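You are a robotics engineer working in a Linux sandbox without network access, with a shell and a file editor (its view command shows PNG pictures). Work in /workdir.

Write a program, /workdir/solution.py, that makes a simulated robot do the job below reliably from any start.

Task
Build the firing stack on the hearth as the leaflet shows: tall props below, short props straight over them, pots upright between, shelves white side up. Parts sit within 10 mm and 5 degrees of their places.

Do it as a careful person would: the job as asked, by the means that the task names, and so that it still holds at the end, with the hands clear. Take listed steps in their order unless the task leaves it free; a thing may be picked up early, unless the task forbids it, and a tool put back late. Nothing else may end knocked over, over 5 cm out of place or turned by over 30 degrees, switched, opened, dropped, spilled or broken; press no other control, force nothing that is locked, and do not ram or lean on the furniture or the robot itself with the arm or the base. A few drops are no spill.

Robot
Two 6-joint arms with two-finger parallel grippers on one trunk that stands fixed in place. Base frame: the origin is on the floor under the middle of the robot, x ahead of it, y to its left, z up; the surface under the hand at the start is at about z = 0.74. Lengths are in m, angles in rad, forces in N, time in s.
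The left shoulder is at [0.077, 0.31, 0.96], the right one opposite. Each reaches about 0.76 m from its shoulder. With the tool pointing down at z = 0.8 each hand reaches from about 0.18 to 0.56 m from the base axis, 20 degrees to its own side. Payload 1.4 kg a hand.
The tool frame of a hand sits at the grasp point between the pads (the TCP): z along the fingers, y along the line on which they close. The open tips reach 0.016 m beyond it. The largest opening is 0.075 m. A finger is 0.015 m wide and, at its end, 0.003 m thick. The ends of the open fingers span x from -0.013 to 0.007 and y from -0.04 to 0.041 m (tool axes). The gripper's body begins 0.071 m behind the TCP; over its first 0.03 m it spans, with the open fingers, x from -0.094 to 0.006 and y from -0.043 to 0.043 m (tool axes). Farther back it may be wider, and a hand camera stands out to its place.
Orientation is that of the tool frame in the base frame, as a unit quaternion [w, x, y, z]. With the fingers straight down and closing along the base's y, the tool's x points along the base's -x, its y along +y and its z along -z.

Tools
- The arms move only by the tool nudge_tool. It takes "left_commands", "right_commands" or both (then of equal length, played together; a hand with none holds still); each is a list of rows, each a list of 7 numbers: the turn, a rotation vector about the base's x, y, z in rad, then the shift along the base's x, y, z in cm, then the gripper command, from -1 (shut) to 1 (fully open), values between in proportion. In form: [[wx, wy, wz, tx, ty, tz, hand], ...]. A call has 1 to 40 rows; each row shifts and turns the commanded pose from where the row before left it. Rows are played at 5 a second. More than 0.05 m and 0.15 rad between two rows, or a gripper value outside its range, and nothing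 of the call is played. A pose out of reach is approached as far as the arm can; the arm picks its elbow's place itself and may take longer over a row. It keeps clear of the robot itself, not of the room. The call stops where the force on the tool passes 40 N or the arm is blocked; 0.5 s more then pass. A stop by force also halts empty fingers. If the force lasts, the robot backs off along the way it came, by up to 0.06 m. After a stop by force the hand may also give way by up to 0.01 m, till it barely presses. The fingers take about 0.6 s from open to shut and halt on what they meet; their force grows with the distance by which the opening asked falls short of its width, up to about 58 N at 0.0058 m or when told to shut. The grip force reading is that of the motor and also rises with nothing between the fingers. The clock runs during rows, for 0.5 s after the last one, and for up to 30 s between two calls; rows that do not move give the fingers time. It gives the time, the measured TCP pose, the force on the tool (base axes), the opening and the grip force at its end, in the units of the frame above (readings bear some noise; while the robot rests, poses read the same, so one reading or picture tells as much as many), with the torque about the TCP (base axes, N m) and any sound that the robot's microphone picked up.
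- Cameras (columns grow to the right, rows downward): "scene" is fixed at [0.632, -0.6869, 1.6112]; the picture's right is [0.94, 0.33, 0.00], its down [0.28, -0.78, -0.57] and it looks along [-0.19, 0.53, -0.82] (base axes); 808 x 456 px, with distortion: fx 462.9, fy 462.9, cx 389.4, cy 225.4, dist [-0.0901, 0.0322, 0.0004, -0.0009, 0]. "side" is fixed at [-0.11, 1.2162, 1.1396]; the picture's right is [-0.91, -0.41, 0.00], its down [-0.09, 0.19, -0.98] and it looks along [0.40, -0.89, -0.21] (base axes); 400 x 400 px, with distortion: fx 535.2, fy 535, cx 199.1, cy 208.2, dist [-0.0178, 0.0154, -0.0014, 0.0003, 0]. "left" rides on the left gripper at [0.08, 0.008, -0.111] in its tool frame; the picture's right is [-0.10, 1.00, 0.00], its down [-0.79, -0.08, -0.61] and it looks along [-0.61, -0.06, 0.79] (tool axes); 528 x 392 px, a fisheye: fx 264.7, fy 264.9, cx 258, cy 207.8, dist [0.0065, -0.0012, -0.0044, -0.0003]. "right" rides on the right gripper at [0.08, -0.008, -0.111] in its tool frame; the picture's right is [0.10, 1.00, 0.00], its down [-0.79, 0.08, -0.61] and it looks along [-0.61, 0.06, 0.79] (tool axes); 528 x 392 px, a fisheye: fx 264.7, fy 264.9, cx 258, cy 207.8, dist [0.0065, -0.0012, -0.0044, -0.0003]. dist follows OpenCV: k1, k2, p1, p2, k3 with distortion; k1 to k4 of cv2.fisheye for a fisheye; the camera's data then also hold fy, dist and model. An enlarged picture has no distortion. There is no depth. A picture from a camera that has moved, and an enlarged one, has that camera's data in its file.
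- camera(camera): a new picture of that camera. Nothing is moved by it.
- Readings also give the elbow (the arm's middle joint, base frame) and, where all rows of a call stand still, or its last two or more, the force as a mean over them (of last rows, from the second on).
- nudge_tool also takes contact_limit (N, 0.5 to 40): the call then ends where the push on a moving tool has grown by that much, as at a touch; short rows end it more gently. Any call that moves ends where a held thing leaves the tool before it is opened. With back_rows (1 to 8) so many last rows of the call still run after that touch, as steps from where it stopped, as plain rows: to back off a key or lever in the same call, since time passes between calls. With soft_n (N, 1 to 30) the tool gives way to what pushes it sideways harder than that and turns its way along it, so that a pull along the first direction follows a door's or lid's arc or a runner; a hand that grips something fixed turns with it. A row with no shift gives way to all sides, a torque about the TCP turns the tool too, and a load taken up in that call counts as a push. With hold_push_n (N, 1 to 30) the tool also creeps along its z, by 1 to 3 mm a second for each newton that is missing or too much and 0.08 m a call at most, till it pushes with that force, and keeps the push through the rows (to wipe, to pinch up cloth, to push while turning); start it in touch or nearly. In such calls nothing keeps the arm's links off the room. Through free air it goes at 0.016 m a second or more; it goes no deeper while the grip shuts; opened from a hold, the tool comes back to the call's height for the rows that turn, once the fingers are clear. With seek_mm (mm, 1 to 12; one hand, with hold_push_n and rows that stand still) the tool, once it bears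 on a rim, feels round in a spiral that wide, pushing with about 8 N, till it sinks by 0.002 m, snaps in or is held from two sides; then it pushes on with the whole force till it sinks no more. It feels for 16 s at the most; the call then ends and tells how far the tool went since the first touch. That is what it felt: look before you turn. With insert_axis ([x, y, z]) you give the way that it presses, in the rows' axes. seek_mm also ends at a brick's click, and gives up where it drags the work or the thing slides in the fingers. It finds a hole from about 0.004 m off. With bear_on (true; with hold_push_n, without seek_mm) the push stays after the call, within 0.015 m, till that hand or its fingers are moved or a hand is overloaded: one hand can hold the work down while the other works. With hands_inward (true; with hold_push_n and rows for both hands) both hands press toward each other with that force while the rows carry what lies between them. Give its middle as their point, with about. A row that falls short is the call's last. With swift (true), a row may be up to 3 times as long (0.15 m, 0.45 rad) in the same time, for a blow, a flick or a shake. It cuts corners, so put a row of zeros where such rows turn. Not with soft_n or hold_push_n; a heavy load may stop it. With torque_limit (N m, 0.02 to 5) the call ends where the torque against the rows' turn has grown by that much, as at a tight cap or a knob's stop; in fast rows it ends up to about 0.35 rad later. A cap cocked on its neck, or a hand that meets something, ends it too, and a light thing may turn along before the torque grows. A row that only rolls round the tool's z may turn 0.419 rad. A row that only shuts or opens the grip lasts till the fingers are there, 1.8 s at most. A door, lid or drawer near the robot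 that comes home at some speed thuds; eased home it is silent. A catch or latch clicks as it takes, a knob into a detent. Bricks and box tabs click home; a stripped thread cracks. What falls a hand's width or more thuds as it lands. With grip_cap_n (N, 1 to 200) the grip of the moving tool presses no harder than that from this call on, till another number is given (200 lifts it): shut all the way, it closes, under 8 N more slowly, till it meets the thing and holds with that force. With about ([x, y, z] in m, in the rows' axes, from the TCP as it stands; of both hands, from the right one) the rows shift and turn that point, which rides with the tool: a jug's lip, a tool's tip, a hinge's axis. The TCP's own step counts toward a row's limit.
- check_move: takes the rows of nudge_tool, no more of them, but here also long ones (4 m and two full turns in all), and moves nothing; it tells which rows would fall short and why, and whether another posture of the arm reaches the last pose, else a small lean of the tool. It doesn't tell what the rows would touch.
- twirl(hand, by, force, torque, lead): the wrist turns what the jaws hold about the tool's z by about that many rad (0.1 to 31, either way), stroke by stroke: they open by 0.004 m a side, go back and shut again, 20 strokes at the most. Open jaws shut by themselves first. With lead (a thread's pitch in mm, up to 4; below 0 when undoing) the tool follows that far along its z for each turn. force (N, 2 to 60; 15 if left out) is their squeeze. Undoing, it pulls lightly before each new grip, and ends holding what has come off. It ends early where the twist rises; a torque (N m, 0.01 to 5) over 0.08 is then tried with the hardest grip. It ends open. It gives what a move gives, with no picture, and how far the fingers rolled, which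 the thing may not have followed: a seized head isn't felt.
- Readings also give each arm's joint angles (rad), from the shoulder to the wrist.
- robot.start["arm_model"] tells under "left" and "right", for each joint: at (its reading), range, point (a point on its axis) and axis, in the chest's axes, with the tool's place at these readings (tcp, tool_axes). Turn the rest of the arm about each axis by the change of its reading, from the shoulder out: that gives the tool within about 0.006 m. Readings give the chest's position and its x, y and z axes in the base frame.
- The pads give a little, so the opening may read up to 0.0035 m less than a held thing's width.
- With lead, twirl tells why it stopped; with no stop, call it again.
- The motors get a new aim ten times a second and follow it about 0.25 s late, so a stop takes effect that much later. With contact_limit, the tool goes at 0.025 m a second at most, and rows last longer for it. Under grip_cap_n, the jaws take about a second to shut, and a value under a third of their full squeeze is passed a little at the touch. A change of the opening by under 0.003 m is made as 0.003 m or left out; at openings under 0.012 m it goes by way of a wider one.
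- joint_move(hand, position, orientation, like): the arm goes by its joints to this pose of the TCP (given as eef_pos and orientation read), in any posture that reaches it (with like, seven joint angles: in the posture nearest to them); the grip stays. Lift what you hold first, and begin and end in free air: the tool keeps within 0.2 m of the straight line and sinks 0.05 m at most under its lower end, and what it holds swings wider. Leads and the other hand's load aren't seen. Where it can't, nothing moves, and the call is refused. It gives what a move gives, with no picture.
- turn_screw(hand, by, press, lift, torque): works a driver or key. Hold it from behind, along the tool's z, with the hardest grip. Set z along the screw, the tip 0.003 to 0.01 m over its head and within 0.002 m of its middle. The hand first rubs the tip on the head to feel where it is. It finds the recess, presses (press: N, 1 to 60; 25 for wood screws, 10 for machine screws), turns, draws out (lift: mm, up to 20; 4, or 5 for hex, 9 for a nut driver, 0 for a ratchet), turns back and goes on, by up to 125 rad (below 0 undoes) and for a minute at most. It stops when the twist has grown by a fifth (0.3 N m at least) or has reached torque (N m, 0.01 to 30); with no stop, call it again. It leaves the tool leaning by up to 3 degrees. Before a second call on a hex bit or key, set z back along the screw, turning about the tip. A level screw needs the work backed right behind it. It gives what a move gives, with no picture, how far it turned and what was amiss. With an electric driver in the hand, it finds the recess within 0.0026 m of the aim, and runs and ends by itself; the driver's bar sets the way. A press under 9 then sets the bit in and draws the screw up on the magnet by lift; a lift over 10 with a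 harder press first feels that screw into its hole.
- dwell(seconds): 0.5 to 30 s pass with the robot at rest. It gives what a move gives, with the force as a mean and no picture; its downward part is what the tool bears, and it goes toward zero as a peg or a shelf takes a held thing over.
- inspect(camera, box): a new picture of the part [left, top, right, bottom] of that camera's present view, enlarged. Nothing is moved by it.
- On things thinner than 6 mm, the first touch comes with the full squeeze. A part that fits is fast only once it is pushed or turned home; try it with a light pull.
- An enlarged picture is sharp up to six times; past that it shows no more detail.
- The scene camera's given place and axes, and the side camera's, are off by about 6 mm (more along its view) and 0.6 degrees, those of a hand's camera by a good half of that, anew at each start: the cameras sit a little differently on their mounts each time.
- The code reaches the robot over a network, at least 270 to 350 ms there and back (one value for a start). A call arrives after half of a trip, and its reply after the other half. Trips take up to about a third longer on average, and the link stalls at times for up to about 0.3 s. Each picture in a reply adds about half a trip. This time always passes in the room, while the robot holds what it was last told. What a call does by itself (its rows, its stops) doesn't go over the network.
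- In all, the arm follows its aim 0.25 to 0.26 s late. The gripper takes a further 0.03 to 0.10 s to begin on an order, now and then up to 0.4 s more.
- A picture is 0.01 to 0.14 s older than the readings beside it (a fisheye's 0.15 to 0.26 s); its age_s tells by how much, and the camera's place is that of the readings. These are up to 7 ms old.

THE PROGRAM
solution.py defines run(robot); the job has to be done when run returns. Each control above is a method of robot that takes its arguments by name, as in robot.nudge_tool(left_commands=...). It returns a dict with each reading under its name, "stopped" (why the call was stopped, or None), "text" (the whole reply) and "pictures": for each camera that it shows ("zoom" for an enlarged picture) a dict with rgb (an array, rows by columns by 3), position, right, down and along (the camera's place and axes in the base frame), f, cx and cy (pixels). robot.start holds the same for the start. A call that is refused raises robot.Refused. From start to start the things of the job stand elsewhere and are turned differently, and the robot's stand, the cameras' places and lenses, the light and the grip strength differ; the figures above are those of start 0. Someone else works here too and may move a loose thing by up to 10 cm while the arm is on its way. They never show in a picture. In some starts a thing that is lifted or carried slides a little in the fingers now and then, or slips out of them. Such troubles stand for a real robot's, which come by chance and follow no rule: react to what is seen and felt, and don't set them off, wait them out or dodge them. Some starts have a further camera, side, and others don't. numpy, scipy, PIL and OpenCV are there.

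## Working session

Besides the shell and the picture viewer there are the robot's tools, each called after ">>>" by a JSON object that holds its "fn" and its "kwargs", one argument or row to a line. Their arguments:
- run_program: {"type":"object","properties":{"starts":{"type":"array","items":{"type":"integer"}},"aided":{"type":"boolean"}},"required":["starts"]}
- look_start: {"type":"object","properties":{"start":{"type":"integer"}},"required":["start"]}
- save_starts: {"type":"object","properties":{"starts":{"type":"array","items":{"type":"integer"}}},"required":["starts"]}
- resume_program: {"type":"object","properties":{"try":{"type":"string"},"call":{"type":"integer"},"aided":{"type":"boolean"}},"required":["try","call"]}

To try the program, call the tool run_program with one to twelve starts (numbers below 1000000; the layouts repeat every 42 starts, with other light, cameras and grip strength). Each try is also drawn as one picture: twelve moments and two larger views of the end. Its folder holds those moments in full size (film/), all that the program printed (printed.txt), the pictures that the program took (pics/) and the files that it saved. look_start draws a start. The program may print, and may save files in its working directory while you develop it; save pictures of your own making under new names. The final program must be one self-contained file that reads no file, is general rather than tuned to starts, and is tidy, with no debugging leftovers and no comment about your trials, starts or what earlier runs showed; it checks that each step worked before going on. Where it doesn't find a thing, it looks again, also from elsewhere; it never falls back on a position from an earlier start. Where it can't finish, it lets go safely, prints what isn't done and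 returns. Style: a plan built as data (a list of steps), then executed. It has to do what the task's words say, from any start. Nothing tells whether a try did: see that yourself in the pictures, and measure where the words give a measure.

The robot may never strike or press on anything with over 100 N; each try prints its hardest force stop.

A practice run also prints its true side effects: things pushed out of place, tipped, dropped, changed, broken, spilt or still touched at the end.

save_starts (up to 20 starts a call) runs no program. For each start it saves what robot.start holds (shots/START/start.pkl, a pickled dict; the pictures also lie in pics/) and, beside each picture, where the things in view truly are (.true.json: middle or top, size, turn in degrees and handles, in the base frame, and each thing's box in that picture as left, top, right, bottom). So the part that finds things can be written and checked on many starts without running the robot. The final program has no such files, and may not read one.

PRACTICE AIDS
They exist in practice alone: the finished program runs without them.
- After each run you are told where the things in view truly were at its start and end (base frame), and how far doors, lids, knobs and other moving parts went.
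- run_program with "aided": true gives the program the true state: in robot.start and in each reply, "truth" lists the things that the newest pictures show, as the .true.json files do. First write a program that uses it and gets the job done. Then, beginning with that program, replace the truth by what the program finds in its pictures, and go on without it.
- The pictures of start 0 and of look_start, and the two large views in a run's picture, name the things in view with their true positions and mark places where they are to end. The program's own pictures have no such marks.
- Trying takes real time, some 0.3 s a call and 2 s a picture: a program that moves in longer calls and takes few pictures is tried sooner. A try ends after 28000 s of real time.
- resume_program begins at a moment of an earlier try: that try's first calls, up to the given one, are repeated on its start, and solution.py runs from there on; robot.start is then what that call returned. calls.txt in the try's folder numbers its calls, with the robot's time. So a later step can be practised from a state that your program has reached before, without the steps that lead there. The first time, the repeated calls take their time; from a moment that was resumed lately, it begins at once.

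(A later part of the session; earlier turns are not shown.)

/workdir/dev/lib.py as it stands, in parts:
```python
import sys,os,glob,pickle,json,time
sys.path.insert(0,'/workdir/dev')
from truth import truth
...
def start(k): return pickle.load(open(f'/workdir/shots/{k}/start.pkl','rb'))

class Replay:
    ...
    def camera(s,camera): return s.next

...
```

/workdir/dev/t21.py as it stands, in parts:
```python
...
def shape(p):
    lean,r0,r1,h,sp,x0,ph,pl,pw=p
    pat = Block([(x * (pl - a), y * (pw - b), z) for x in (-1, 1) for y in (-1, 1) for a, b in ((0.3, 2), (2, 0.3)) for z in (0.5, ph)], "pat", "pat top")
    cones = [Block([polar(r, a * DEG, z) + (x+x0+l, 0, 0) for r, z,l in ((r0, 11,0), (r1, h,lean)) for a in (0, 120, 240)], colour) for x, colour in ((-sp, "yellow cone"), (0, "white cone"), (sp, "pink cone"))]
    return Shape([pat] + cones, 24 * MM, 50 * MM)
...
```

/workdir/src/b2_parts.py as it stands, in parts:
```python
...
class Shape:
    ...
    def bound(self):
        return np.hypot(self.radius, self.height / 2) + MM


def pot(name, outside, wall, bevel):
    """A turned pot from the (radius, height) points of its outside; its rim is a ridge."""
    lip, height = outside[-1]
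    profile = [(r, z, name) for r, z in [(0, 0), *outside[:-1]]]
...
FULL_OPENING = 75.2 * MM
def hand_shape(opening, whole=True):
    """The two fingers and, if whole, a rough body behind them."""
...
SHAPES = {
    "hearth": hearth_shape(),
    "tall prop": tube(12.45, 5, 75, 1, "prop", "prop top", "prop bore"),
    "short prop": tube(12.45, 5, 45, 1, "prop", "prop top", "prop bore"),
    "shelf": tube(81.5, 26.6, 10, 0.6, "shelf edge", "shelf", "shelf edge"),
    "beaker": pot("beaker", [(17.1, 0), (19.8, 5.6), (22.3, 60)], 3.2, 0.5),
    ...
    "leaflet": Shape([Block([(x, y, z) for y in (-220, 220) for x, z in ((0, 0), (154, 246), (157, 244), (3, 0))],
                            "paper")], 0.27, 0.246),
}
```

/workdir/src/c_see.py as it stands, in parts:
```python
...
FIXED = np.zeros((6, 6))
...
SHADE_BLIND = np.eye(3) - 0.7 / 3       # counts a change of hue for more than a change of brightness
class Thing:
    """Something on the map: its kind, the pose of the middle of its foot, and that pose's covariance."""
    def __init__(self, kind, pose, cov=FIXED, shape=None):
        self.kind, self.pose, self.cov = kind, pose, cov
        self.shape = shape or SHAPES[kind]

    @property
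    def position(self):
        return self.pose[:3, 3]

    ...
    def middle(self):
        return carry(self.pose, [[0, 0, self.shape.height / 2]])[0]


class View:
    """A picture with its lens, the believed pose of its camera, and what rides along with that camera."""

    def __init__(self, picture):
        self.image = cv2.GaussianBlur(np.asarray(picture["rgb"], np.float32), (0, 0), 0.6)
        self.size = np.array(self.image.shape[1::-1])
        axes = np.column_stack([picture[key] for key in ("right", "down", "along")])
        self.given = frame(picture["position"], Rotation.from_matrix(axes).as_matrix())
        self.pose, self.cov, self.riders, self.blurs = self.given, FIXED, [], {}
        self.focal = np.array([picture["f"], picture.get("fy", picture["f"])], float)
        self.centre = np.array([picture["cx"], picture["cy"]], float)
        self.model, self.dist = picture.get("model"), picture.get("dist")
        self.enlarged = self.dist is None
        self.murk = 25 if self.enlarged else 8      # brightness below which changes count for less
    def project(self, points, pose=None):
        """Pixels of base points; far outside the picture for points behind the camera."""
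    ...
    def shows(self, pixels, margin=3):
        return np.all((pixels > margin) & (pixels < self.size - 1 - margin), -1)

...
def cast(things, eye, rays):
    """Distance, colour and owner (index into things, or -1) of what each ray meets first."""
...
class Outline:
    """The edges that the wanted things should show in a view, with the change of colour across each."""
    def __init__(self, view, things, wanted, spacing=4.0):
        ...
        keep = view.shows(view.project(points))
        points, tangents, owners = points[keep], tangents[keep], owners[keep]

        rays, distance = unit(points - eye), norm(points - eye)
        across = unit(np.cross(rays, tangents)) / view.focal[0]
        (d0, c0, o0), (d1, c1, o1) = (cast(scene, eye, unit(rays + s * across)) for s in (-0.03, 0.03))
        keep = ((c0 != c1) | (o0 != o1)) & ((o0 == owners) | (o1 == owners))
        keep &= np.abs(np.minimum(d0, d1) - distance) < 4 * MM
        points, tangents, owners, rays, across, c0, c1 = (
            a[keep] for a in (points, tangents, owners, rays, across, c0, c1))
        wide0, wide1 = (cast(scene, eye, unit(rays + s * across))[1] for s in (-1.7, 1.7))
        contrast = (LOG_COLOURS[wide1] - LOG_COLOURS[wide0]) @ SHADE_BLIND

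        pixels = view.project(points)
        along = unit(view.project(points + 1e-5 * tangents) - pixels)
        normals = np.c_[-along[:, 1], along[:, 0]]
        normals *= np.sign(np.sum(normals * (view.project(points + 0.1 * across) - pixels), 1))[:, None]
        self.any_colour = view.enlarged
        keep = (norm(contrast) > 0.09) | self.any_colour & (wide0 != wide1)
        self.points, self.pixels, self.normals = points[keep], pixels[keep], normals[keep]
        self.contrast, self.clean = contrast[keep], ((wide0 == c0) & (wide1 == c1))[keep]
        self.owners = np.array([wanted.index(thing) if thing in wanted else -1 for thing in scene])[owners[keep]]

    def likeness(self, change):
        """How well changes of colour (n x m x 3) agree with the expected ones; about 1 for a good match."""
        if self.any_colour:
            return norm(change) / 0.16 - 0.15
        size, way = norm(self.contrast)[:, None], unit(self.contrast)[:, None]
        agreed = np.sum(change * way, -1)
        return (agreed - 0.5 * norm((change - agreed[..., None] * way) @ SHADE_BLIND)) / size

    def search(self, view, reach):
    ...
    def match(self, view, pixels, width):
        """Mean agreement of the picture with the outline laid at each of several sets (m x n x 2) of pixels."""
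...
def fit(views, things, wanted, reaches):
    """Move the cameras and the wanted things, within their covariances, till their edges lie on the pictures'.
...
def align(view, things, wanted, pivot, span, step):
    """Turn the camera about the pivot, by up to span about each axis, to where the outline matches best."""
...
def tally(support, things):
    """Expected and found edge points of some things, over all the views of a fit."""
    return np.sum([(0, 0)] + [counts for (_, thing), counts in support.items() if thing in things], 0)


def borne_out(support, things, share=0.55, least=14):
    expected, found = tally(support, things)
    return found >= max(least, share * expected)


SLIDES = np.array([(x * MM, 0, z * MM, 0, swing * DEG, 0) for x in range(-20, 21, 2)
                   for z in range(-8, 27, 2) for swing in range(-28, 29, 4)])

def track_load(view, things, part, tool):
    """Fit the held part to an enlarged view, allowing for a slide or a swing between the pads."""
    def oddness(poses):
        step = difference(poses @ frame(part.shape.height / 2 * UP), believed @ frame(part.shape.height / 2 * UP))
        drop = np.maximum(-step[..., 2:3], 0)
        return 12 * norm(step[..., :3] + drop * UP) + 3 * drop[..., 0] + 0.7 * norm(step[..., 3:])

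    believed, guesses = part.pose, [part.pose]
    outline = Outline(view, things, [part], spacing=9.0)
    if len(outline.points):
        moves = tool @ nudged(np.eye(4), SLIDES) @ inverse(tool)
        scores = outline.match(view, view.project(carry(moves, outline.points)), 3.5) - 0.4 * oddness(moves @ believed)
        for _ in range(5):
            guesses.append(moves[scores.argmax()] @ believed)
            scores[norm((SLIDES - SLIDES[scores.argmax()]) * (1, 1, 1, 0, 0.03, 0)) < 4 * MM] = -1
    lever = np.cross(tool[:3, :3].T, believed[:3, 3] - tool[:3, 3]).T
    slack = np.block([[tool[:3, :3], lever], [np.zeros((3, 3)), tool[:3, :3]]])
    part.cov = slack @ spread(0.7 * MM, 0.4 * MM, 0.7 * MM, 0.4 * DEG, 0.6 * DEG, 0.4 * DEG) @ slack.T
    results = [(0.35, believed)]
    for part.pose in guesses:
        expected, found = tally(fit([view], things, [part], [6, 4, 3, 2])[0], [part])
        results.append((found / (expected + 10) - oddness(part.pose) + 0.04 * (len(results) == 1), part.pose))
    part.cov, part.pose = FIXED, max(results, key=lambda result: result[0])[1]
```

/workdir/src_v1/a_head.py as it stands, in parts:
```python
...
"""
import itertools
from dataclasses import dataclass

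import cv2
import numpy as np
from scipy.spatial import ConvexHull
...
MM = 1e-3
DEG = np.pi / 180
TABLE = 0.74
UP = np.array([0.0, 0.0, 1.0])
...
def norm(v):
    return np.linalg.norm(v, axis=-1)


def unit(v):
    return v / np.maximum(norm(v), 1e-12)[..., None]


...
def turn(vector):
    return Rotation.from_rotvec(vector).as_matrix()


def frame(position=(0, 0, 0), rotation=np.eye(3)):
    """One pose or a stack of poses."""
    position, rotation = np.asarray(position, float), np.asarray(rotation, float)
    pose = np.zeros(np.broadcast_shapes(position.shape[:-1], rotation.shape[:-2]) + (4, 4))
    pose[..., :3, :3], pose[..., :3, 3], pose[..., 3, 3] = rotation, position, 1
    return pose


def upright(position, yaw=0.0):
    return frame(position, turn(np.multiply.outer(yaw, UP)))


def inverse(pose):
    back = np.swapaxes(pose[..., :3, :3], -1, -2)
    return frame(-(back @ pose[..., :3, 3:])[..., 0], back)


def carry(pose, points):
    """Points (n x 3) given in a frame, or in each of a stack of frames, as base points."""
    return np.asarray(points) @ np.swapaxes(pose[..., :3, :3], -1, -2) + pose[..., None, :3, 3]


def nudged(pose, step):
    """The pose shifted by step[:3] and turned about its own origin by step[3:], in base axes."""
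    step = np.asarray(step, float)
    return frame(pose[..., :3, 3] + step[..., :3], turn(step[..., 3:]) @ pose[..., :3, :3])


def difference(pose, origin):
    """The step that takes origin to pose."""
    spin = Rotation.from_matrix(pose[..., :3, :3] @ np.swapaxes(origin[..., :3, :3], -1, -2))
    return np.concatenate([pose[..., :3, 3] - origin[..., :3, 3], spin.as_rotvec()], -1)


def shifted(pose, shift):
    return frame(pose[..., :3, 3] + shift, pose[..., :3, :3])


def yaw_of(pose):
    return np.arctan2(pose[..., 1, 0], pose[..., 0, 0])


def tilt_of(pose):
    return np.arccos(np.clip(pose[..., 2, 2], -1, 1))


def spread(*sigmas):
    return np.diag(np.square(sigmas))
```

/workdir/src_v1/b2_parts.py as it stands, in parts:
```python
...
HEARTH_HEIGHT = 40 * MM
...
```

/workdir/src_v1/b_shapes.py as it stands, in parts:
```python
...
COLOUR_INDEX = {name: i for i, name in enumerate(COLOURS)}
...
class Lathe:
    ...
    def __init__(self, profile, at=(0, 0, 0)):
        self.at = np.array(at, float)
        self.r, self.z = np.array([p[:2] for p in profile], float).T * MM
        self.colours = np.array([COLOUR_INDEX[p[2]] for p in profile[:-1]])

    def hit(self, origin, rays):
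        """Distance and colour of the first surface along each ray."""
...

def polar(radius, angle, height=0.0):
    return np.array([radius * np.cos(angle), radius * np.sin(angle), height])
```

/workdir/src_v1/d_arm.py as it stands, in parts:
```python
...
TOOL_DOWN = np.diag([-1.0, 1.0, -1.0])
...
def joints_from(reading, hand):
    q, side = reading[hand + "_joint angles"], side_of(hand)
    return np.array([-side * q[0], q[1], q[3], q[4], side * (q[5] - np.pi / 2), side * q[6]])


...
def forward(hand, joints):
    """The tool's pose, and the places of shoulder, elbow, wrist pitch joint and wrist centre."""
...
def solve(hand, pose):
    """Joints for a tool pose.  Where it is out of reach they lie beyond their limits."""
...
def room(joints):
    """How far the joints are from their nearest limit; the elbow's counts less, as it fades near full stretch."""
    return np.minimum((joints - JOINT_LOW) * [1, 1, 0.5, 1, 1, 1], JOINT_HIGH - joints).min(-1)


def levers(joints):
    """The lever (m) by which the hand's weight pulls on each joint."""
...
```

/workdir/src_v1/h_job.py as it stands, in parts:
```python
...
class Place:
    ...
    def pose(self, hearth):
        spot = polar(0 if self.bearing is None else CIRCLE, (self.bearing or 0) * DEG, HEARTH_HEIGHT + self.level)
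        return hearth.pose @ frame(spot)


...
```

```bash
cd /workdir; python3 - <<'E'
def sub(p,a,b,n=1):
    s=open(p).read();assert s.count(a)>=1,(p,a);open(p,'w').write(s.replace(a,b))
sub('src/a_head.py','''import itertools
from dataclasses import dataclass
''','''import itertools
from dataclasses import dataclass
from functools import cached_property, partial
from typing import Callable
''')
sub('src/a_head.py','''def spread(*sigmas):''','''def polar(radius, angle, height=0.0):
    return np.array([radius * np.cos(angle), radius * np.sin(angle), height])


def spread(*sigmas):''')
sub('src/b2_parts.py','''def polar(radius, angle, height=0.0):
    return np.array([radius * np.cos(angle), radius * np.sin(angle), height])


''','')
sub('src/b_shapes.py','''        self.colours = np.array([COLOUR_INDEX[p[2]] for p in profile[:-1]])
''','''        self.colours = np.array([COLOUR_INDEX[p[2]] for p in profile[:-1]])
        self.corners = self.at + [polar(r, a * DEG, z) for r, z in zip(self.r, self.z) for a in range(0, 360, 15)]
''')
sub('src/b2_parts.py','''        return np.hypot(self.radius, self.height / 2) + MM
''','''        return np.hypot(self.radius, self.height / 2) + MM

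    @cached_property
    def corners(self):
        return np.vstack([part.corners for part in self.parts])
''')
sub('src/b2_parts.py','''"paper")], 0.27, 0.246),
}
''','''"paper")], 0.27, 0.246),
}


def is_round(kind):
    return kind not in ("cone pack", "hearth", "leaflet")
''')
sub('src/c_see.py','''        self.shape = shape or SHAPES[kind]
''','''        self.shape = shape or SHAPES[kind]
        self.strikes = 0                # pictures in a row that should have shown it and did not
''')
sub('src/c_see.py','''        return carry(self.pose, [[0, 0, self.shape.height / 2]])[0]
''','''        return carry(self.pose, [[0, 0, self.shape.height / 2]])[0]

    @property
    def corners(self):
        return carry(self.pose, self.shape.corners)

    @property
    def stands(self):
        return tilt_of(self.pose) < 1e-4

    def leeway(self, shift, spin):
        """The covariance of its being off by that much; a thing that stands keeps its height and stays upright."""
        if self.stands:
            return spread(shift, shift, 0, 0, 0, 0 if is_round(self.kind) else spin)
        return spread(shift, shift, shift, spin, spin, spin)
''')
sub('src/c_see.py','''        points, tangents, owners, rays, across, c0, c1 = (
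            a[keep] for a in (points, tangents, owners, rays, across, c0, c1))
''','''        shaded_anew = np.array([tilt_of(thing.pose) > 25 * DEG for thing in scene] + [False])[owners] & (o0 == o1)
        points, tangents, owners, rays, across, c0, c1, any_colour = (
            a[keep] for a in (points, tangents, owners, rays, across, c0, c1, shaded_anew | view.enlarged))
''')
sub('src/c_see.py','''        self.any_colour = view.enlarged
        keep = (norm(contrast) > 0.09) | self.any_colour & (wide0 != wide1)
        self.points, self.pixels, self.normals = points[keep], pixels[keep], normals[keep]
        self.contrast, self.clean = contrast[keep], ((wide0 == c0) & (wide1 == c1))[keep]
''','''        keep = (norm(contrast) > 0.09) | any_colour & (wide0 != wide1)
        self.points, self.pixels, self.normals = points[keep], pixels[keep], normals[keep]
        self.contrast, self.any_colour = contrast[keep], any_colour[keep]
        self.clean = ((wide0 == c0) & (wide1 == c1))[keep]
''')
sub('src/c_see.py','''        if self.any_colour:
            return norm(change) / 0.16 - 0.15
        size, way = norm(self.contrast)[:, None], unit(self.contrast)[:, None]
        agreed = np.sum(change * way, -1)
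        return (agreed - 0.5 * norm((change - agreed[..., None] * way) @ SHADE_BLIND)) / size
''','''        size, way = np.maximum(norm(self.contrast), 0.01)[:, None], unit(self.contrast)[:, None]
        agreed = np.sum(change * way, -1)
        score = (agreed - 0.5 * norm((change - agreed[..., None] * way) @ SHADE_BLIND)) / size
        score[self.any_colour] = norm(change[self.any_colour]) / 0.16 - 0.15
        return score
''')
sub('src/c_see.py','for z in range(-8, 27, 2)','for z in range(-8, 33, 2)')
sub('src/c_see.py','0.04 * (len(results) == 1)','0.07 * (len(results) == 1)')
E
cat > src/e_motion.py <<'E'


# ------------------------------------------------------------------------------------------ moving

class Trouble(Exception):
    """Something did not work this time; the step may be tried again."""


# What the readings leave out: joint offsets, give (rad per m of lever), the arm's stand, its camera's seat.
ERROR_MEAN = np.r_[np.zeros(6), (0, 0.03, 0, 0.06, 0.14, 0), np.zeros(12)]
ERROR_SPREAD = np.r_[np.array([0.7, 0.7, 0.7, 3.5, 2.5, 3.5]) * DEG, (0, 0.01, 0.02, 0.03, 0.06, 0),
                     (0.02, 0.02, 0.015), np.array([0.5, 0.8, 2.0]) * DEG, (0.003, 0.004, 0.006), [0.4 * DEG] * 3]
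ERROR_DRIFT = np.r_[(0.002, 0.001, 0.001, 0.002, 0.002, 0.003), np.zeros(18)]
CAMERA_NOISE = spread(*[0.3 * MM] * 3, *[0.05 * DEG] * 3)
SOFTNESS = np.array([0, 0.0094, 0.018, 0.085, 0.079, 0.109])    # of the joints, in rad per N m
SHELF_WEIGHT, PART_WEIGHT = 3.4, 0.55


class Arm:
    """One arm: where its fingers truly are, as learnt from its camera, and the calls that move them."""

    def __init__(self, robot, hand):
        self.robot, self.hand = robot, hand
        self.read(robot.start)
        self.aim, self.opening = self.joints, FULL_OPENING
        self.held = self.in_hand = self.lost = None
        read_pose = forward(hand, self.joints)[0]
        self.bracket = self.mount = inverse(read_pose) @ View(robot.start["pictures"][hand]).given
        self.errors, self.doubt, self.mounts = ERROR_MEAN, spread(*ERROR_SPREAD), []
        self.learn(read_pose, spread(*[8 * MM] * 3, 1, 1, 1), inverse(self.bracket))

    def read(self, reply):
        self.joints, self.width = joints_from(reply, self.hand), reply[self.hand + "_width"]
        return reply

    # ---- the model

    def camera_at(self, joints, errors):
        offsets, give, stand, seat = np.split(errors, 4, -1)
        flange = forward(self.hand, joints + offsets + give * levers(joints))[0]
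        return nudged(np.eye(4), stand) @ flange @ self.bracket @ nudged(np.eye(4), seat)

    def tool_at(self, joints):
        return self.camera_at(joints, self.errors) @ inverse(self.mount)

    @property
    def tool(self):
        return self.tool_at(self.joints)

    def joints_for(self, pose):
        """The joint readings at which the tool is truly at this pose."""
        offsets, give, stand, seat = np.split(self.errors, 4)
        back = self.mount @ inverse(self.bracket @ nudged(np.eye(4), seat))
        bent = solve(self.hand, inverse(nudged(np.eye(4), stand)) @ pose @ back)
        return bent - offsets - give * levers(bent - offsets - give * levers(bent - offsets))

    def sag(self, joints):
        """How far the joints fall short of their aim under the weight of the held part."""
        if not self.held:
            return 0 * joints
        tools = forward(self.hand, joints[..., None, :] + 1e-6 * np.eye(7, 6, -1))[0]
        heights = carry(tools @ self.in_hand, [self.held.shape.height / 2 * UP])[..., 0, 2]
        weight = SHELF_WEIGHT if self.held.kind == "shelf" else PART_WEIGHT
        return weight * SOFTNESS * (heights[..., :1] - heights[..., 1:]) / 1e-6

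    def linear(self, errors, ahead=np.eye(4)):
        """The camera's pose under these errors, and how it changes with each of them."""
        poses = self.camera_at(self.joints, errors + 1e-6 * np.eye(25, 24, -1)) @ ahead
        return poses[0], difference(poses[1:], poses[0]).T / 1e-6

    def learn(self, pose, cov, ahead=np.eye(4)):
        """Kalman update of the errors from a measured pose of the camera, or of a frame ahead of it."""
        errors = self.errors
        for _ in range(3):
            expected, slope = self.linear(errors, ahead)
            gain = self.doubt @ slope.T @ np.linalg.inv(slope @ self.doubt @ slope.T + cov + CAMERA_NOISE)
            errors = self.errors + gain @ (difference(pose, expected) + slope @ (errors - self.errors))
        self.errors, self.doubt = errors, self.doubt - gain @ slope @ self.doubt

    # ---- the camera

    def view(self):
        """A new picture, with the camera where the arm's model expects it."""
        view = View(self.robot.camera(camera=self.hand)["pictures"][self.hand])
        self.doubt = self.doubt + spread(*ERROR_DRIFT)
        view.pose, slope = self.linear(self.errors)
        view.cov = 4 * (slope @ self.doubt @ slope.T + CAMERA_NOISE)
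        view.riders = [Thing("hand", self.tool, shape=hand_shape(self.width))]
        if self.held:
            self.held.pose, self.held.cov = self.tool @ self.in_hand, FIXED
            view.riders.append(self.held)
        return view

    def enlarge(self, view, thing):
        """An enlarged picture of a thing in the view that was just taken."""
        pixels = np.clip(view.project(thing.corners), 0, view.size)
        middle, half = (pixels.min(0) + pixels.max(0)) / 2, np.clip(np.ptp(pixels, axis=0).max() / 2 + 30, 85, 170)
        middle = np.clip(middle, half, view.size - 1 - half)
        reply = self.robot.inspect(camera=self.hand, box=[int(edge) for edge in (*middle - half, *middle + half)])
        close = View(reply["pictures"]["zoom"])
        close.pose, close.riders = view.pose @ inverse(view.given) @ close.given, view.riders
        return close

    def measure_fingers(self, view):
        """Find the open fingers in a picture, which tells how the camera sits on this hand."""
        hand = view.riders[0]
        fingers = Thing("hand", view.pose @ inverse(self.mount), spread(*[5 * MM] * 3, *[0.3 * DEG] * 3),
                        hand_shape(self.width, whole=False))
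        cov, view.cov, view.riders = view.cov, FIXED, [fingers]
        if borne_out(fit([view], [], [fingers], [10, 8, 5, 3, 2])[0], [fingers], 0.3, 40):
            self.mounts.append(difference(inverse(fingers.pose) @ view.pose, self.bracket))
            self.mount = nudged(self.bracket, np.median(self.mounts, 0))
        hand.pose, view.cov, view.riders = view.pose @ inverse(self.mount), cov, [hand]

    # ---- the moves

    def play(self, steps, **options):
        """Play steps of the tool, then rest a moment."""
        grip = -1.0 if self.held else 2 * self.opening / FULL_OPENING - 1
        rows = np.array([[*step[3:], *step[:3] * 100, grip] for step in np.vstack([steps, np.zeros(6)])]).tolist()
        for first in range(0, len(rows), 40):
            try:
                reply = self.robot.nudge_tool(**{self.hand + "_commands": rows[first:first + 40]}, **options)
                stopped = self.read(reply)["stopped"]
            except self.robot.Refused as refusal:
                stopped = str(refusal)
            if stopped:
                self.aim = self.joints
            if self.held and (self.width < 12 * MM or "left the tool" in (stopped or "")):
                self.held.pose, self.lost, self.held = self.tool @ self.in_hand, self.held, None
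                raise Trouble(f"the {self.hand} hand has lost the {self.lost.kind}")
            if stopped:
                raise Trouble(f"the {self.hand} arm was stopped: {stopped}")

    def lead(self, legs, stride):
        """Lead the motors' aim along legs, each a run of joint angles, easing in and out of each."""
        stride, spin = (min(stride, 0.03), 0.11) if self.held else (stride, 0.14)
        marks = [self.aim[None]]
        for leg in legs:
            leg = np.vstack([marks[-1][-1], leg])
            poses = forward(self.hand, leg)[0]
            steps = difference(poses[1:], poses[:-1])
            effort = np.r_[0, np.cumsum(np.maximum(norm(steps[:, :3]) / stride, norm(steps[:, 3:]) / spin))]
            time = np.linspace(0, 1, int(1.6 * effort[-1]) + 2)[1:]
            eased = effort[-1] * time ** 2 * (3 - 2 * time)
            marks.append(np.column_stack([np.interp(eased, effort, angles) for angles in leg.T]))
        poses = forward(self.hand, np.vstack(marks))[0]
        self.aim = marks[-1][-1]
        self.play(difference(poses[1:], poses[:-1]))

    def follow(self, legs):
        """Go through free air along legs, each a run of joint readings."""
        self.lead([leg - self.sag(leg) for leg in legs], 0.045)
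        if norm(difference(self.tool_at(legs[-1][-1]), self.tool)[:3]) > 0.025:
            self.relax()
            raise Trouble(f"the {self.hand} arm was held up on its way")
        self.aim = self.joints - self.sag(self.joints)

    def glide(self, goal, stride=0.02):
        """Move the tool a short way, straight to a pose."""
        way = np.linspace(0, 1, 9)[1:, None] * difference(goal, self.tool)
        joints = self.joints_for(nudged(self.tool, way))
        if room(joints[-1]) < -0.02:
            raise Trouble(f"the {self.hand} arm does not reach there")
        self.lead([joints + self.aim - self.joints], stride)

    def settle(self, goal, across, along):
        """Work off what the joints' friction leaves, till the tool is that near to the goal, across and in height."""
        for _ in range(6):
            miss = difference(goal, self.tool)
            if norm(miss[:2]) < across and abs(miss[2]) < along and norm(miss[3:]) < 1.2 * DEG:
                break
            self.glide(nudged(self.tool, 0.8 * miss))

    def lower(self, goal):
        """Go down to the goal in short steps, or till something holds the tool up.  Returns the height left."""
        behind, left = 0.0, self.tool[2, 3] - goal[2, 3]
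        while left > 0.4 * MM and behind < 6 * MM:
            step = np.clip(left + MM, 2 * MM, 12 * MM if behind < 3 * MM else 3 * MM)
            self.glide(shifted(goal, (left - step) * UP) if left > 4 * MM else shifted(self.tool, -step * UP), 0.005)
            before, left = left, self.tool[2, 3] - goal[2, 3]
            behind = 0.8 * behind + step - (before - left)
        return left

    def relax(self):
        """Aim at where the arm is, so that it neither presses on anything nor holds it up."""
        self.lead([self.joints[None]], 0.01)

    def open(self, opening):
        self.opening, self.held = min(opening, FULL_OPENING), None
        self.play(np.zeros((1, 6)))

    def shut(self, part, force):
        self.held = part
        self.play(np.zeros((3, 6)), grip_cap_n=force)
E
```

```text
Traceback (most recent call last):
  File "<stdin>", line 15, in <module>
  File "<stdin>", line 2, in sub
AssertionError: ('src/b2_parts.py', 'def polar(radius, angle, height=0.0):\n    return np.array([radius * np.cos(angle), radius * np.sin(angle), height])\n\n\n')
```

```bash
cd /workdir; cat > dev/ed.py <<'E'
def sub(p,a,b):
    p='/workdir/'+p;s=open(p).read();assert s.count(a)==1,(p,s.count(a),a);open(p,'w').write(s.replace(a,b))
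def between(p,a,b,new):
    p='/workdir/'+p;s=open(p).read();i=s.index(a);j=s.index(b,i) if b else len(s);open(p,'w').write(s[:i]+new+s[j:])
E
grep -n "def polar" src/*.py; tail -4 src/b_shapes.py; head -4 src/b2_parts.py
python3 - <<'E'
import sys;sys.path.insert(0,'/workdir/dev')
from ed import *
sub('src/b_shapes.py','''

def polar(radius, angle, height=0.0):
    return np.array([radius * np.cos(angle), radius * np.sin(angle), height])
''','')
sub('src/b_shapes.py','''        self.colours = np.array([COLOUR_INDEX[p[2]] for p in profile[:-1]])
''','''        self.colours = np.array([COLOUR_INDEX[p[2]] for p in profile[:-1]])
        self.corners = self.at + [polar(r, a * DEG, z) for r, z in zip(self.r, self.z) for a in range(0, 360, 15)]
''')
sub('src/b2_parts.py','''        return np.hypot(self.radius, self.height / 2) + MM
''','''        return np.hypot(self.radius, self.height / 2) + MM

    @cached_property
    def corners(self):
        return np.vstack([part.corners for part in self.parts])
''')
sub('src/b2_parts.py','''"paper")], 0.27, 0.246),
}
''','''"paper")], 0.27, 0.246),
}


def is_round(kind):
    return kind not in ("cone pack", "hearth", "leaflet")
''')
sub('src/c_see.py','''        self.shape = shape or SHAPES[kind]
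''','''        self.shape = shape or SHAPES[kind]
        self.strikes = 0                # pictures in a row that should have shown it and did not
''')
sub('src/c_see.py','''        return carry(self.pose, [[0, 0, self.shape.height / 2]])[0]
''','''        return carry(self.pose, [[0, 0, self.shape.height / 2]])[0]

    @property
    def corners(self):
        return carry(self.pose, self.shape.corners)

    @property
    def stands(self):
        return tilt_of(self.pose) < 1e-4

    def leeway(self, shift, spin):
        """The covariance of its being off by that much; a thing that stands keeps its height and stays upright."""
        if self.stands:
            return spread(shift, shift, 0, 0, 0, 0 if is_round(self.kind) else spin)
        return spread(shift, shift, shift, spin, spin, spin)
''')
sub('src/c_see.py','''        points, tangents, owners, rays, across, c0, c1 = (
            a[keep] for a in (points, tangents, owners, rays, across, c0, c1))
''','''        shaded_anew = np.array([tilt_of(thing.pose) > 25 * DEG for thing in scene])[owners] & (o0 == o1)
        points, tangents, owners, rays, across, c0, c1, any_colour = (
            a[keep] for a in (points, tangents, owners, rays, across, c0, c1, shaded_anew | view.enlarged))
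''')
sub('src/c_see.py','''        self.any_colour = view.enlarged
        keep = (norm(contrast) > 0.09) | self.any_colour & (wide0 != wide1)
        self.points, self.pixels, self.normals = points[keep], pixels[keep], normals[keep]
        self.contrast, self.clean = contrast[keep], ((wide0 == c0) & (wide1 == c1))[keep]
''','''        keep = (norm(contrast) > 0.09) | any_colour & (wide0 != wide1)
        self.points, self.pixels, self.normals = points[keep], pixels[keep], normals[keep]
        self.contrast, self.any_colour = contrast[keep], any_colour[keep]
        self.clean = ((wide0 == c0) & (wide1 == c1))[keep]
''')
sub('src/c_see.py','''        if self.any_colour:
            return norm(change) / 0.16 - 0.15
        size, way = norm(self.contrast)[:, None], unit(self.contrast)[:, None]
        agreed = np.sum(change * way, -1)
        return (agreed - 0.5 * norm((change - agreed[..., None] * way) @ SHADE_BLIND)) / size
''','''        size, way = np.maximum(norm(self.contrast), 0.01)[:, None], unit(self.contrast)[:, None]
        agreed = np.sum(change * way, -1)
        score = (agreed - 0.5 * norm((change - agreed[..., None] * way) @ SHADE_BLIND)) / size
        score[self.any_colour] = norm(change[self.any_colour]) / 0.16 - 0.15
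        return score
''')
sub('src/c_see.py','for z in range(-8, 27, 2)','for z in range(-8, 33, 2)')
sub('src/c_see.py','0.04 * (len(results) == 1)','0.07 * (len(results) == 1)')
E
head -3 src/e_motion.py; wc -l src/e_motion.py
```

```text
src/a_head.py:89:def polar(radius, angle, height=0.0):
src/b_shapes.py:94:def polar(radius, angle, height=0.0):


def polar(radius, angle, height=0.0):
    return np.array([radius * np.cos(angle), radius * np.sin(angle), height])


@dataclass
class Shape:


# ------------------------------------------------------------------------------------------ moving
195 src/e_motion.py
```

```bash
cd /workdir; python3 - <<'E'
import sys;sys.path.insert(0,'/workdir/dev')
from ed import *
sub('src/c_see.py','''        self.strikes = 0                # pictures in a row that should have shown it and did not
''','')
sub('src/c_see.py','''        return spread(shift, shift, shift, spin, spin, spin)
''','''        return pivoted(spread(shift, shift, shift / 2, spin, spin, spin), frame(self.middle), self.position)
''')
sub('src/c_see.py','''    lever = np.cross(tool[:3, :3].T, believed[:3, 3] - tool[:3, 3]).T
    slack = np.block([[tool[:3, :3], lever], [np.zeros((3, 3)), tool[:3, :3]]])
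    part.cov = slack @ spread(0.7 * MM, 0.4 * MM, 0.7 * MM, 0.4 * DEG, 0.6 * DEG, 0.4 * DEG) @ slack.T
''','''    part.cov = pivoted(spread(0.7 * MM, 0.4 * MM, 0.7 * MM, 0.4 * DEG, 0.6 * DEG, 0.4 * DEG), tool, part.position)
''')
sub('src/a_head.py','''    return np.diag(np.square(sigmas))
''','''    return np.diag(np.square(sigmas))


def pivoted(cov, pivot, position):
    """A covariance of shifts and turns in the pivot's frame, restated in base axes for a body at position."""
    axes = pivot[:3, :3]
    change = np.block([[axes, np.cross(axes.T, position - pivot[:3, 3]).T], [np.zeros((3, 3)), axes]])
    return change @ cov @ change.T
''')
E
cat > src/f_map.py <<'E'


# ----------------------------------------------------------------------------------------- the map

BENCH_FRONT, BENCH_BACK, BENCH_SIDE = -0.20, 0.32, 0.68     # where parts may be, from the hearth's middle
BATTEN = 14 * MM                                            # a loose shelf lies on a batten this high
STOCK = {"shelf": 2, "tall prop": 3, "short prop": 3, "beaker": 3, "bowl": 3, "vase": 1, "cone pack": 1}
POTS = {"beaker": 87.4, "bowl": 86, "vase": 89.3}           # and the tilt (degrees) at which each lies on its side
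STANDING, FALLEN, LEANING = 1, 2, 3                         # how many kinds of stance a search takes in


def lattice(xs, ys, step):
    x, y = np.meshgrid(np.arange(xs[0], xs[1] + 1e-9, step), np.arange(ys[0], ys[1] + 1e-9, step))
    return np.c_[x.ravel(), y.ravel(), 0 * x.ravel()]


def laid(kind, tilts, yaw_step):
    """Poses of a part that touches the bench at these tilts (degrees), with its middle over the origin."""
    rolls = [0] if is_round(kind) else [0, 90, 180, 270]
    angles = [(yaw, tilt, roll) for tilt in tilts for roll in rolls
              for yaw in range(0, 360, yaw_step if tilt % 180 else 360)]
    rotations = Rotation.from_euler("ZYZ", angles, degrees=True).as_matrix()
    feet = -rotations[:, :, 2] * SHAPES[kind].height / 2
    feet[:, 2] = TABLE - (rotations[:, 2] @ SHAPES[kind].corners.T).min(1)
    return frame(feet, rotations)


def stances(kind, manner=STANDING):
    """The poses, over the origin, in which a kind may stand on the bench, lie on it, or lean on something."""
    if manner == STANDING:
        yaws = {"cone pack": range(0, 360, 15), "hearth": range(-60, 60, 10), "leaflet": range(-21, 22, 3)}
        return upright([0, 0, TABLE + BATTEN * (kind == "shelf")], np.array(yaws.get(kind, [0])) * DEG)
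    if kind in POTS:
        return laid(kind, (POTS[kind], 180) if manner == FALLEN else (20, 45, 68, 115, 150), 20)
    tilts = {"shelf": ([0], [7, 15, 25, 40]), "cone pack": ([90], [35])}.get(kind, ([90], [15, 35, 55, 73]))
    return laid(kind, tilts[manner == LEANING], 20)


def end_for_end(part):
    return part.pose @ frame(part.shape.height * UP, TOOL_DOWN)


def scan(view, kind, stance, spots, step):
    """How well the picture shows that kind, in that stance, at each of the spots."""
    scores = np.zeros(len(spots))
    tiles = np.unique(np.floor(spots[:, :2] / 0.1), axis=0, return_inverse=True)[1].ravel()
    for tile in range(tiles.max(initial=-1) + 1):
        inside = np.flatnonzero(tiles == tile)
        middle = spots[inside].mean(0)
        probe = Thing(kind, shifted(stance, middle))
        outline = Outline(view, [probe], [probe], spacing=np.clip(250 * probe.shape.bound, 7, 14))
        if len(outline.points) >= 10:
            pixels = view.project(outline.points + (spots[inside] - middle)[:, None])
            width = 0.55 * step * view.focal[0] / norm(probe.middle - view.pose[:3, 3])
            scores[inside] = outline.match(view, pixels, width)
    return scores


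def sightings(view, kind, poses, spots, step, count):
    """The best few separate guesses at where a thing of that kind is, over the given poses and spots."""
    scores = np.array([scan(view, kind, pose, spots, step) for pose in poses])
    guesses = []
    while len(guesses) < count and scores.max(initial=0) > 0.2:
        stance, spot = np.unravel_index(scores.argmax(), scores.shape)
        guesses.append(Thing(kind, shifted(poses[stance], spots[spot])))
        guesses[-1].cov = guesses[-1].leeway(1.5 * step, 0.15)
        alike = poses[:, :3, 2] @ poses[stance, :3, 2] > 0.85
        scores[np.ix_(alike, norm(spots - spots[spot]) < SHAPES[kind].radius)] = 0
    return guesses


class Bench:
    """The map of the hearth, the leaflet and the parts, kept up to date from pictures."""

    def __init__(self):
        self.things, self.hearth = [], None
        self.missed = []                # parts that are no longer where they were last known
        self.battens = []               # where the loose shelves lay

    @property
    def parts(self):
        return [thing for thing in self.things if thing.kind in STOCK]

    def of_kind(self, kind):
        return [thing for thing in self.things if thing.kind == kind]

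    def lacking(self):
        return [kind for kind, count in STOCK.items() if len(self.of_kind(kind)) < count]

    def forget(self, part):
        if part in self.things:
            self.things.remove(part)
            self.missed.append(part)

    def covered(self, thing):
        return any(shelf.stands and shelf.position[2] > thing.middle[2]
                   and norm(shelf.position[:2] - thing.middle[:2]) < shelf.shape.radius
                   for shelf in self.of_kind("shelf"))

    def floor_at(self, spots):
        """The height of the topmost level surface at each spot."""
        floor = np.full(len(spots), TABLE)
        for slab, height in [(self.hearth, HEARTH_HEIGHT)] + [(s, s.shape.height) for s in self.of_kind("shelf")]:
            over = slab.stands & (norm(spots[:, :2] - slab.position[:2]) < slab.shape.radius)
            floor[over] = np.maximum(floor[over], slab.position[2] + height)
        return floor

    def in_sight(self, view):
        return [thing for thing in self.things if thing.kind != "leaflet"
                and norm(thing.middle - view.pose[:3, 3]) < 0.55 and view.shows(view.project([thing.middle]), -60)[0]]

    def register(self, view, arm):
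        """Fit the view and the things that it shows to each other, and let the arm learn from it.

        Parts that are plainly not there are forgotten.  Returns the fit's support, which is empty if it failed.
        """
        wanted, prior = self.in_sight(view), view.pose
        before = {thing: thing.pose for thing in wanted + view.riders}
        doubt = np.sqrt(np.diag(view.cov)[3:].max())
        for span in (0, 3 * DEG) if doubt < 1.5 * DEG else (min(2 * doubt, 10 * DEG),):
            if span:
                align(view, self.things, wanted, arm.tool[:3, 3], span, span / 8)
            support, covs = fit([view], self.things, wanted, [9, 6, 3, 2, 2] if span else [6, 3, 2])
            if borne_out(support, wanted, 0.4, 30):
                arm.learn(view.pose, covs[view])
                break
            view.pose, support = prior, {}
            for thing, pose in before.items():
                thing.pose = pose
        for thing in wanted:
            expected, found = tally(support, [thing])
            if borne_out(support, [thing]) and thing is not self.hearth:
                thing.cov = covs[thing] + thing.leeway(0.3 * MM, 0.3 * DEG)
            else:
                thing.pose = before[thing]
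            if found < 0.25 * expected - 7 and thing is not self.hearth and not self.covered(thing):
                self.forget(thing)
        view.cov = FIXED
        return support

    def find_hearth(self, view, arm):
        """Search a view of a still uncorrected camera for the hearth, trying it at several tilts."""
        prior, pivot, tries = view.pose, arm.tool[:3, 3], []
        spots = lattice((0.3, 0.7), (-0.22, 0.22), 0.01)
        for spin in itertools.product((0, -4 * DEG, 4 * DEG), (0, -4 * DEG, 4 * DEG), [0]):
            view.pose = frame(pivot, turn(spin)) @ frame(-pivot) @ prior
            for guess in sightings(view, "hearth", upright([[0, 0, TABLE]]), spots, 0.01, 1):
                guess.cov = guess.leeway(0.015, 0.15)
                fit([view], [guess], [guess], [10, 7, 4])
                near = guess.position * [1, 1, 0] + lattice((-0.002, 0.002), (-0.002, 0.002), 0.002)
                for hearth in sightings(view, "hearth", stances("hearth"), near, 0.004, 1):
                    hearth.cov = hearth.leeway(0.02, 1 * DEG)
                    support, _ = fit([view], [hearth], [hearth], [6, 4, 2, 2])
                    if borne_out(support, [hearth], 0.6, 120):
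                        tries.append((tally(support, [hearth])[1], hearth, view.pose))
        if tries:
            _, self.hearth, view.pose = max(tries, key=lambda entry: entry[0])
            self.hearth.cov = FIXED
            self.things.append(self.hearth)

    def find_leaflet(self, view):
        spots = lattice((0.14, 0.32), (-0.2, 0.2), 0.012) + self.hearth.position * [1, 1, 0]
        for guess in sightings(view, "leaflet", stances("leaflet"), spots, 0.012, 1):
            if borne_out(fit([view], self.things + [guess], [guess], [9, 5, 3])[0], [guess], 0.4, 30):
                guess.cov = FIXED
                self.things.append(guess)

    def free_spots(self, view, kind, step, manners, near):
        """Shifts from the origin on the bench to spots that the view shows and that no known thing takes up."""
        spots = lattice((BENCH_FRONT, BENCH_BACK), (-BENCH_SIDE, BENCH_SIDE), step) + self.hearth.position * [1, 1, 0]
        if near is not None:
            spots = spots[norm(spots[:, :2] - near[:2]) < 0.2]
        if manners > STANDING:
            spots[:, 2] = self.floor_at(spots) - TABLE
        eye, middles = view.pose[:3, 3], spots + (TABLE + SHAPES[kind].height / 2) * UP
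        keep = view.shows(view.project(middles), 12) & (norm(middles - eye) < 0.5)
        radius = min(SHAPES[kind].radius, 0.025) if manners > STANDING else SHAPES[kind].radius
        for thing in self.parts + [self.hearth]:
            keep &= ((norm(middles[:, :2] - thing.middle[:2]) > 0.8 * (thing.shape.radius + radius))
                     | (spots[:, 2] + TABLE > thing.middle[2]))
        spots, middles = spots[keep], middles[keep]
        return spots[cast(self.things + view.riders, eye, unit(middles - eye))[0] > norm(middles - eye)]

    def try_out(self, views, guess):
        """Fit a guess to the views.  Returns its merit, or None if they do not bear it out."""
        scene = self.things + [guess]
        fit(views[:1], scene, [guess], [4, 2])
        if not guess.stands:
            guess.cov = guess.leeway(8 * MM, 0.15)
            fit(views, scene, [guess], [7, 5, 3])
            if guess.kind.endswith("prop") and tilt_of(guess.pose) > np.pi / 2:
                guess.pose = end_for_end(guess)
            if tilt_of(guess.pose) < 4 * DEG:
                (x, y, z), floor = guess.position, self.floor_at(guess.position[None])[0]
                guess.pose = upright((x, y, floor if abs(z - floor) < 4 * MM else z), yaw_of(guess.pose))
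        guess.cov = guess.leeway(3 * MM, 0.1)
        support, covs = fit(views, scene, [guess], [3, 2, 2])
        guess.cov = covs[guess] + guess.leeway(1 * MM, 1 * DEG)
        if borne_out(support, [guess], 0.55, 25) and guess.corners[:, 2].min() > TABLE - 5 * MM:
            return tally(support, [guess]) @ (-2, 3)
        return None

    def discover(self, views, manners=STANDING, near=None):
        """Add to the map the lacking parts that the first view shows and that all the views bear out."""
        guesses = [Thing(part.kind, part.pose, part.leeway(4 * MM, 0.1)) for part in self.missed]
        for kind in self.lacking():
            step = {"shelf": 8 * MM, "cone pack": 5 * MM}.get(kind, 4 * MM)
            spots = self.free_spots(views[0], kind, step, manners, near)
            for manner in range(STANDING, manners + 1):
                count = STOCK[kind] + 2 if manner == STANDING else 10
                guesses += sightings(views[0], kind, stances(kind, manner), spots, step, count)
        merits = {guess: self.try_out(views, guess) for guess in guesses}
        added = []
        for guess in sorted((guess for guess in guesses if merits[guess] is not None), key=merits.get, reverse=True):
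            apart = all(norm(guess.middle - part.middle) > 0.8 * (guess.shape.radius + part.shape.radius)
                        for part in added)
            if apart and (manners == STANDING or guess.kind in self.lacking()):
                if borne_out(fit(views, self.things + [guess], [guess], [2])[0], [guess], 0.55, 25):
                    added.append(guess)
                    self.things.append(guess)
        return added

    def adjust(self, views):
        """Fit all the views and parts together, and drop the parts that they do not bear out."""
        parts = self.parts
        for part in parts:
            part.cov = part.leeway(3 * MM, 0.15)
        for view in views:
            view.cov = spread(*[3 * MM] * 3, *[0.5 * DEG] * 3)
        support, covs = fit(views, self.things, parts + [self.hearth], [3, 2, 2])
        for view in views:
            view.cov = FIXED
        for part in parts:
            part.cov = covs[part] + part.leeway(0.7 * MM, 1 * DEG)
        parts.sort(key=lambda part: -tally(support, [part]) @ (-2, 3))
        for i, part in enumerate(parts):
            surplus = sum(better.kind == part.kind for better in parts[:i]) >= STOCK[part.kind]
            if surplus or not borne_out(support, [part], 0.5, 25):
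                self.things.remove(part)
E
```

```text
(no output)
```

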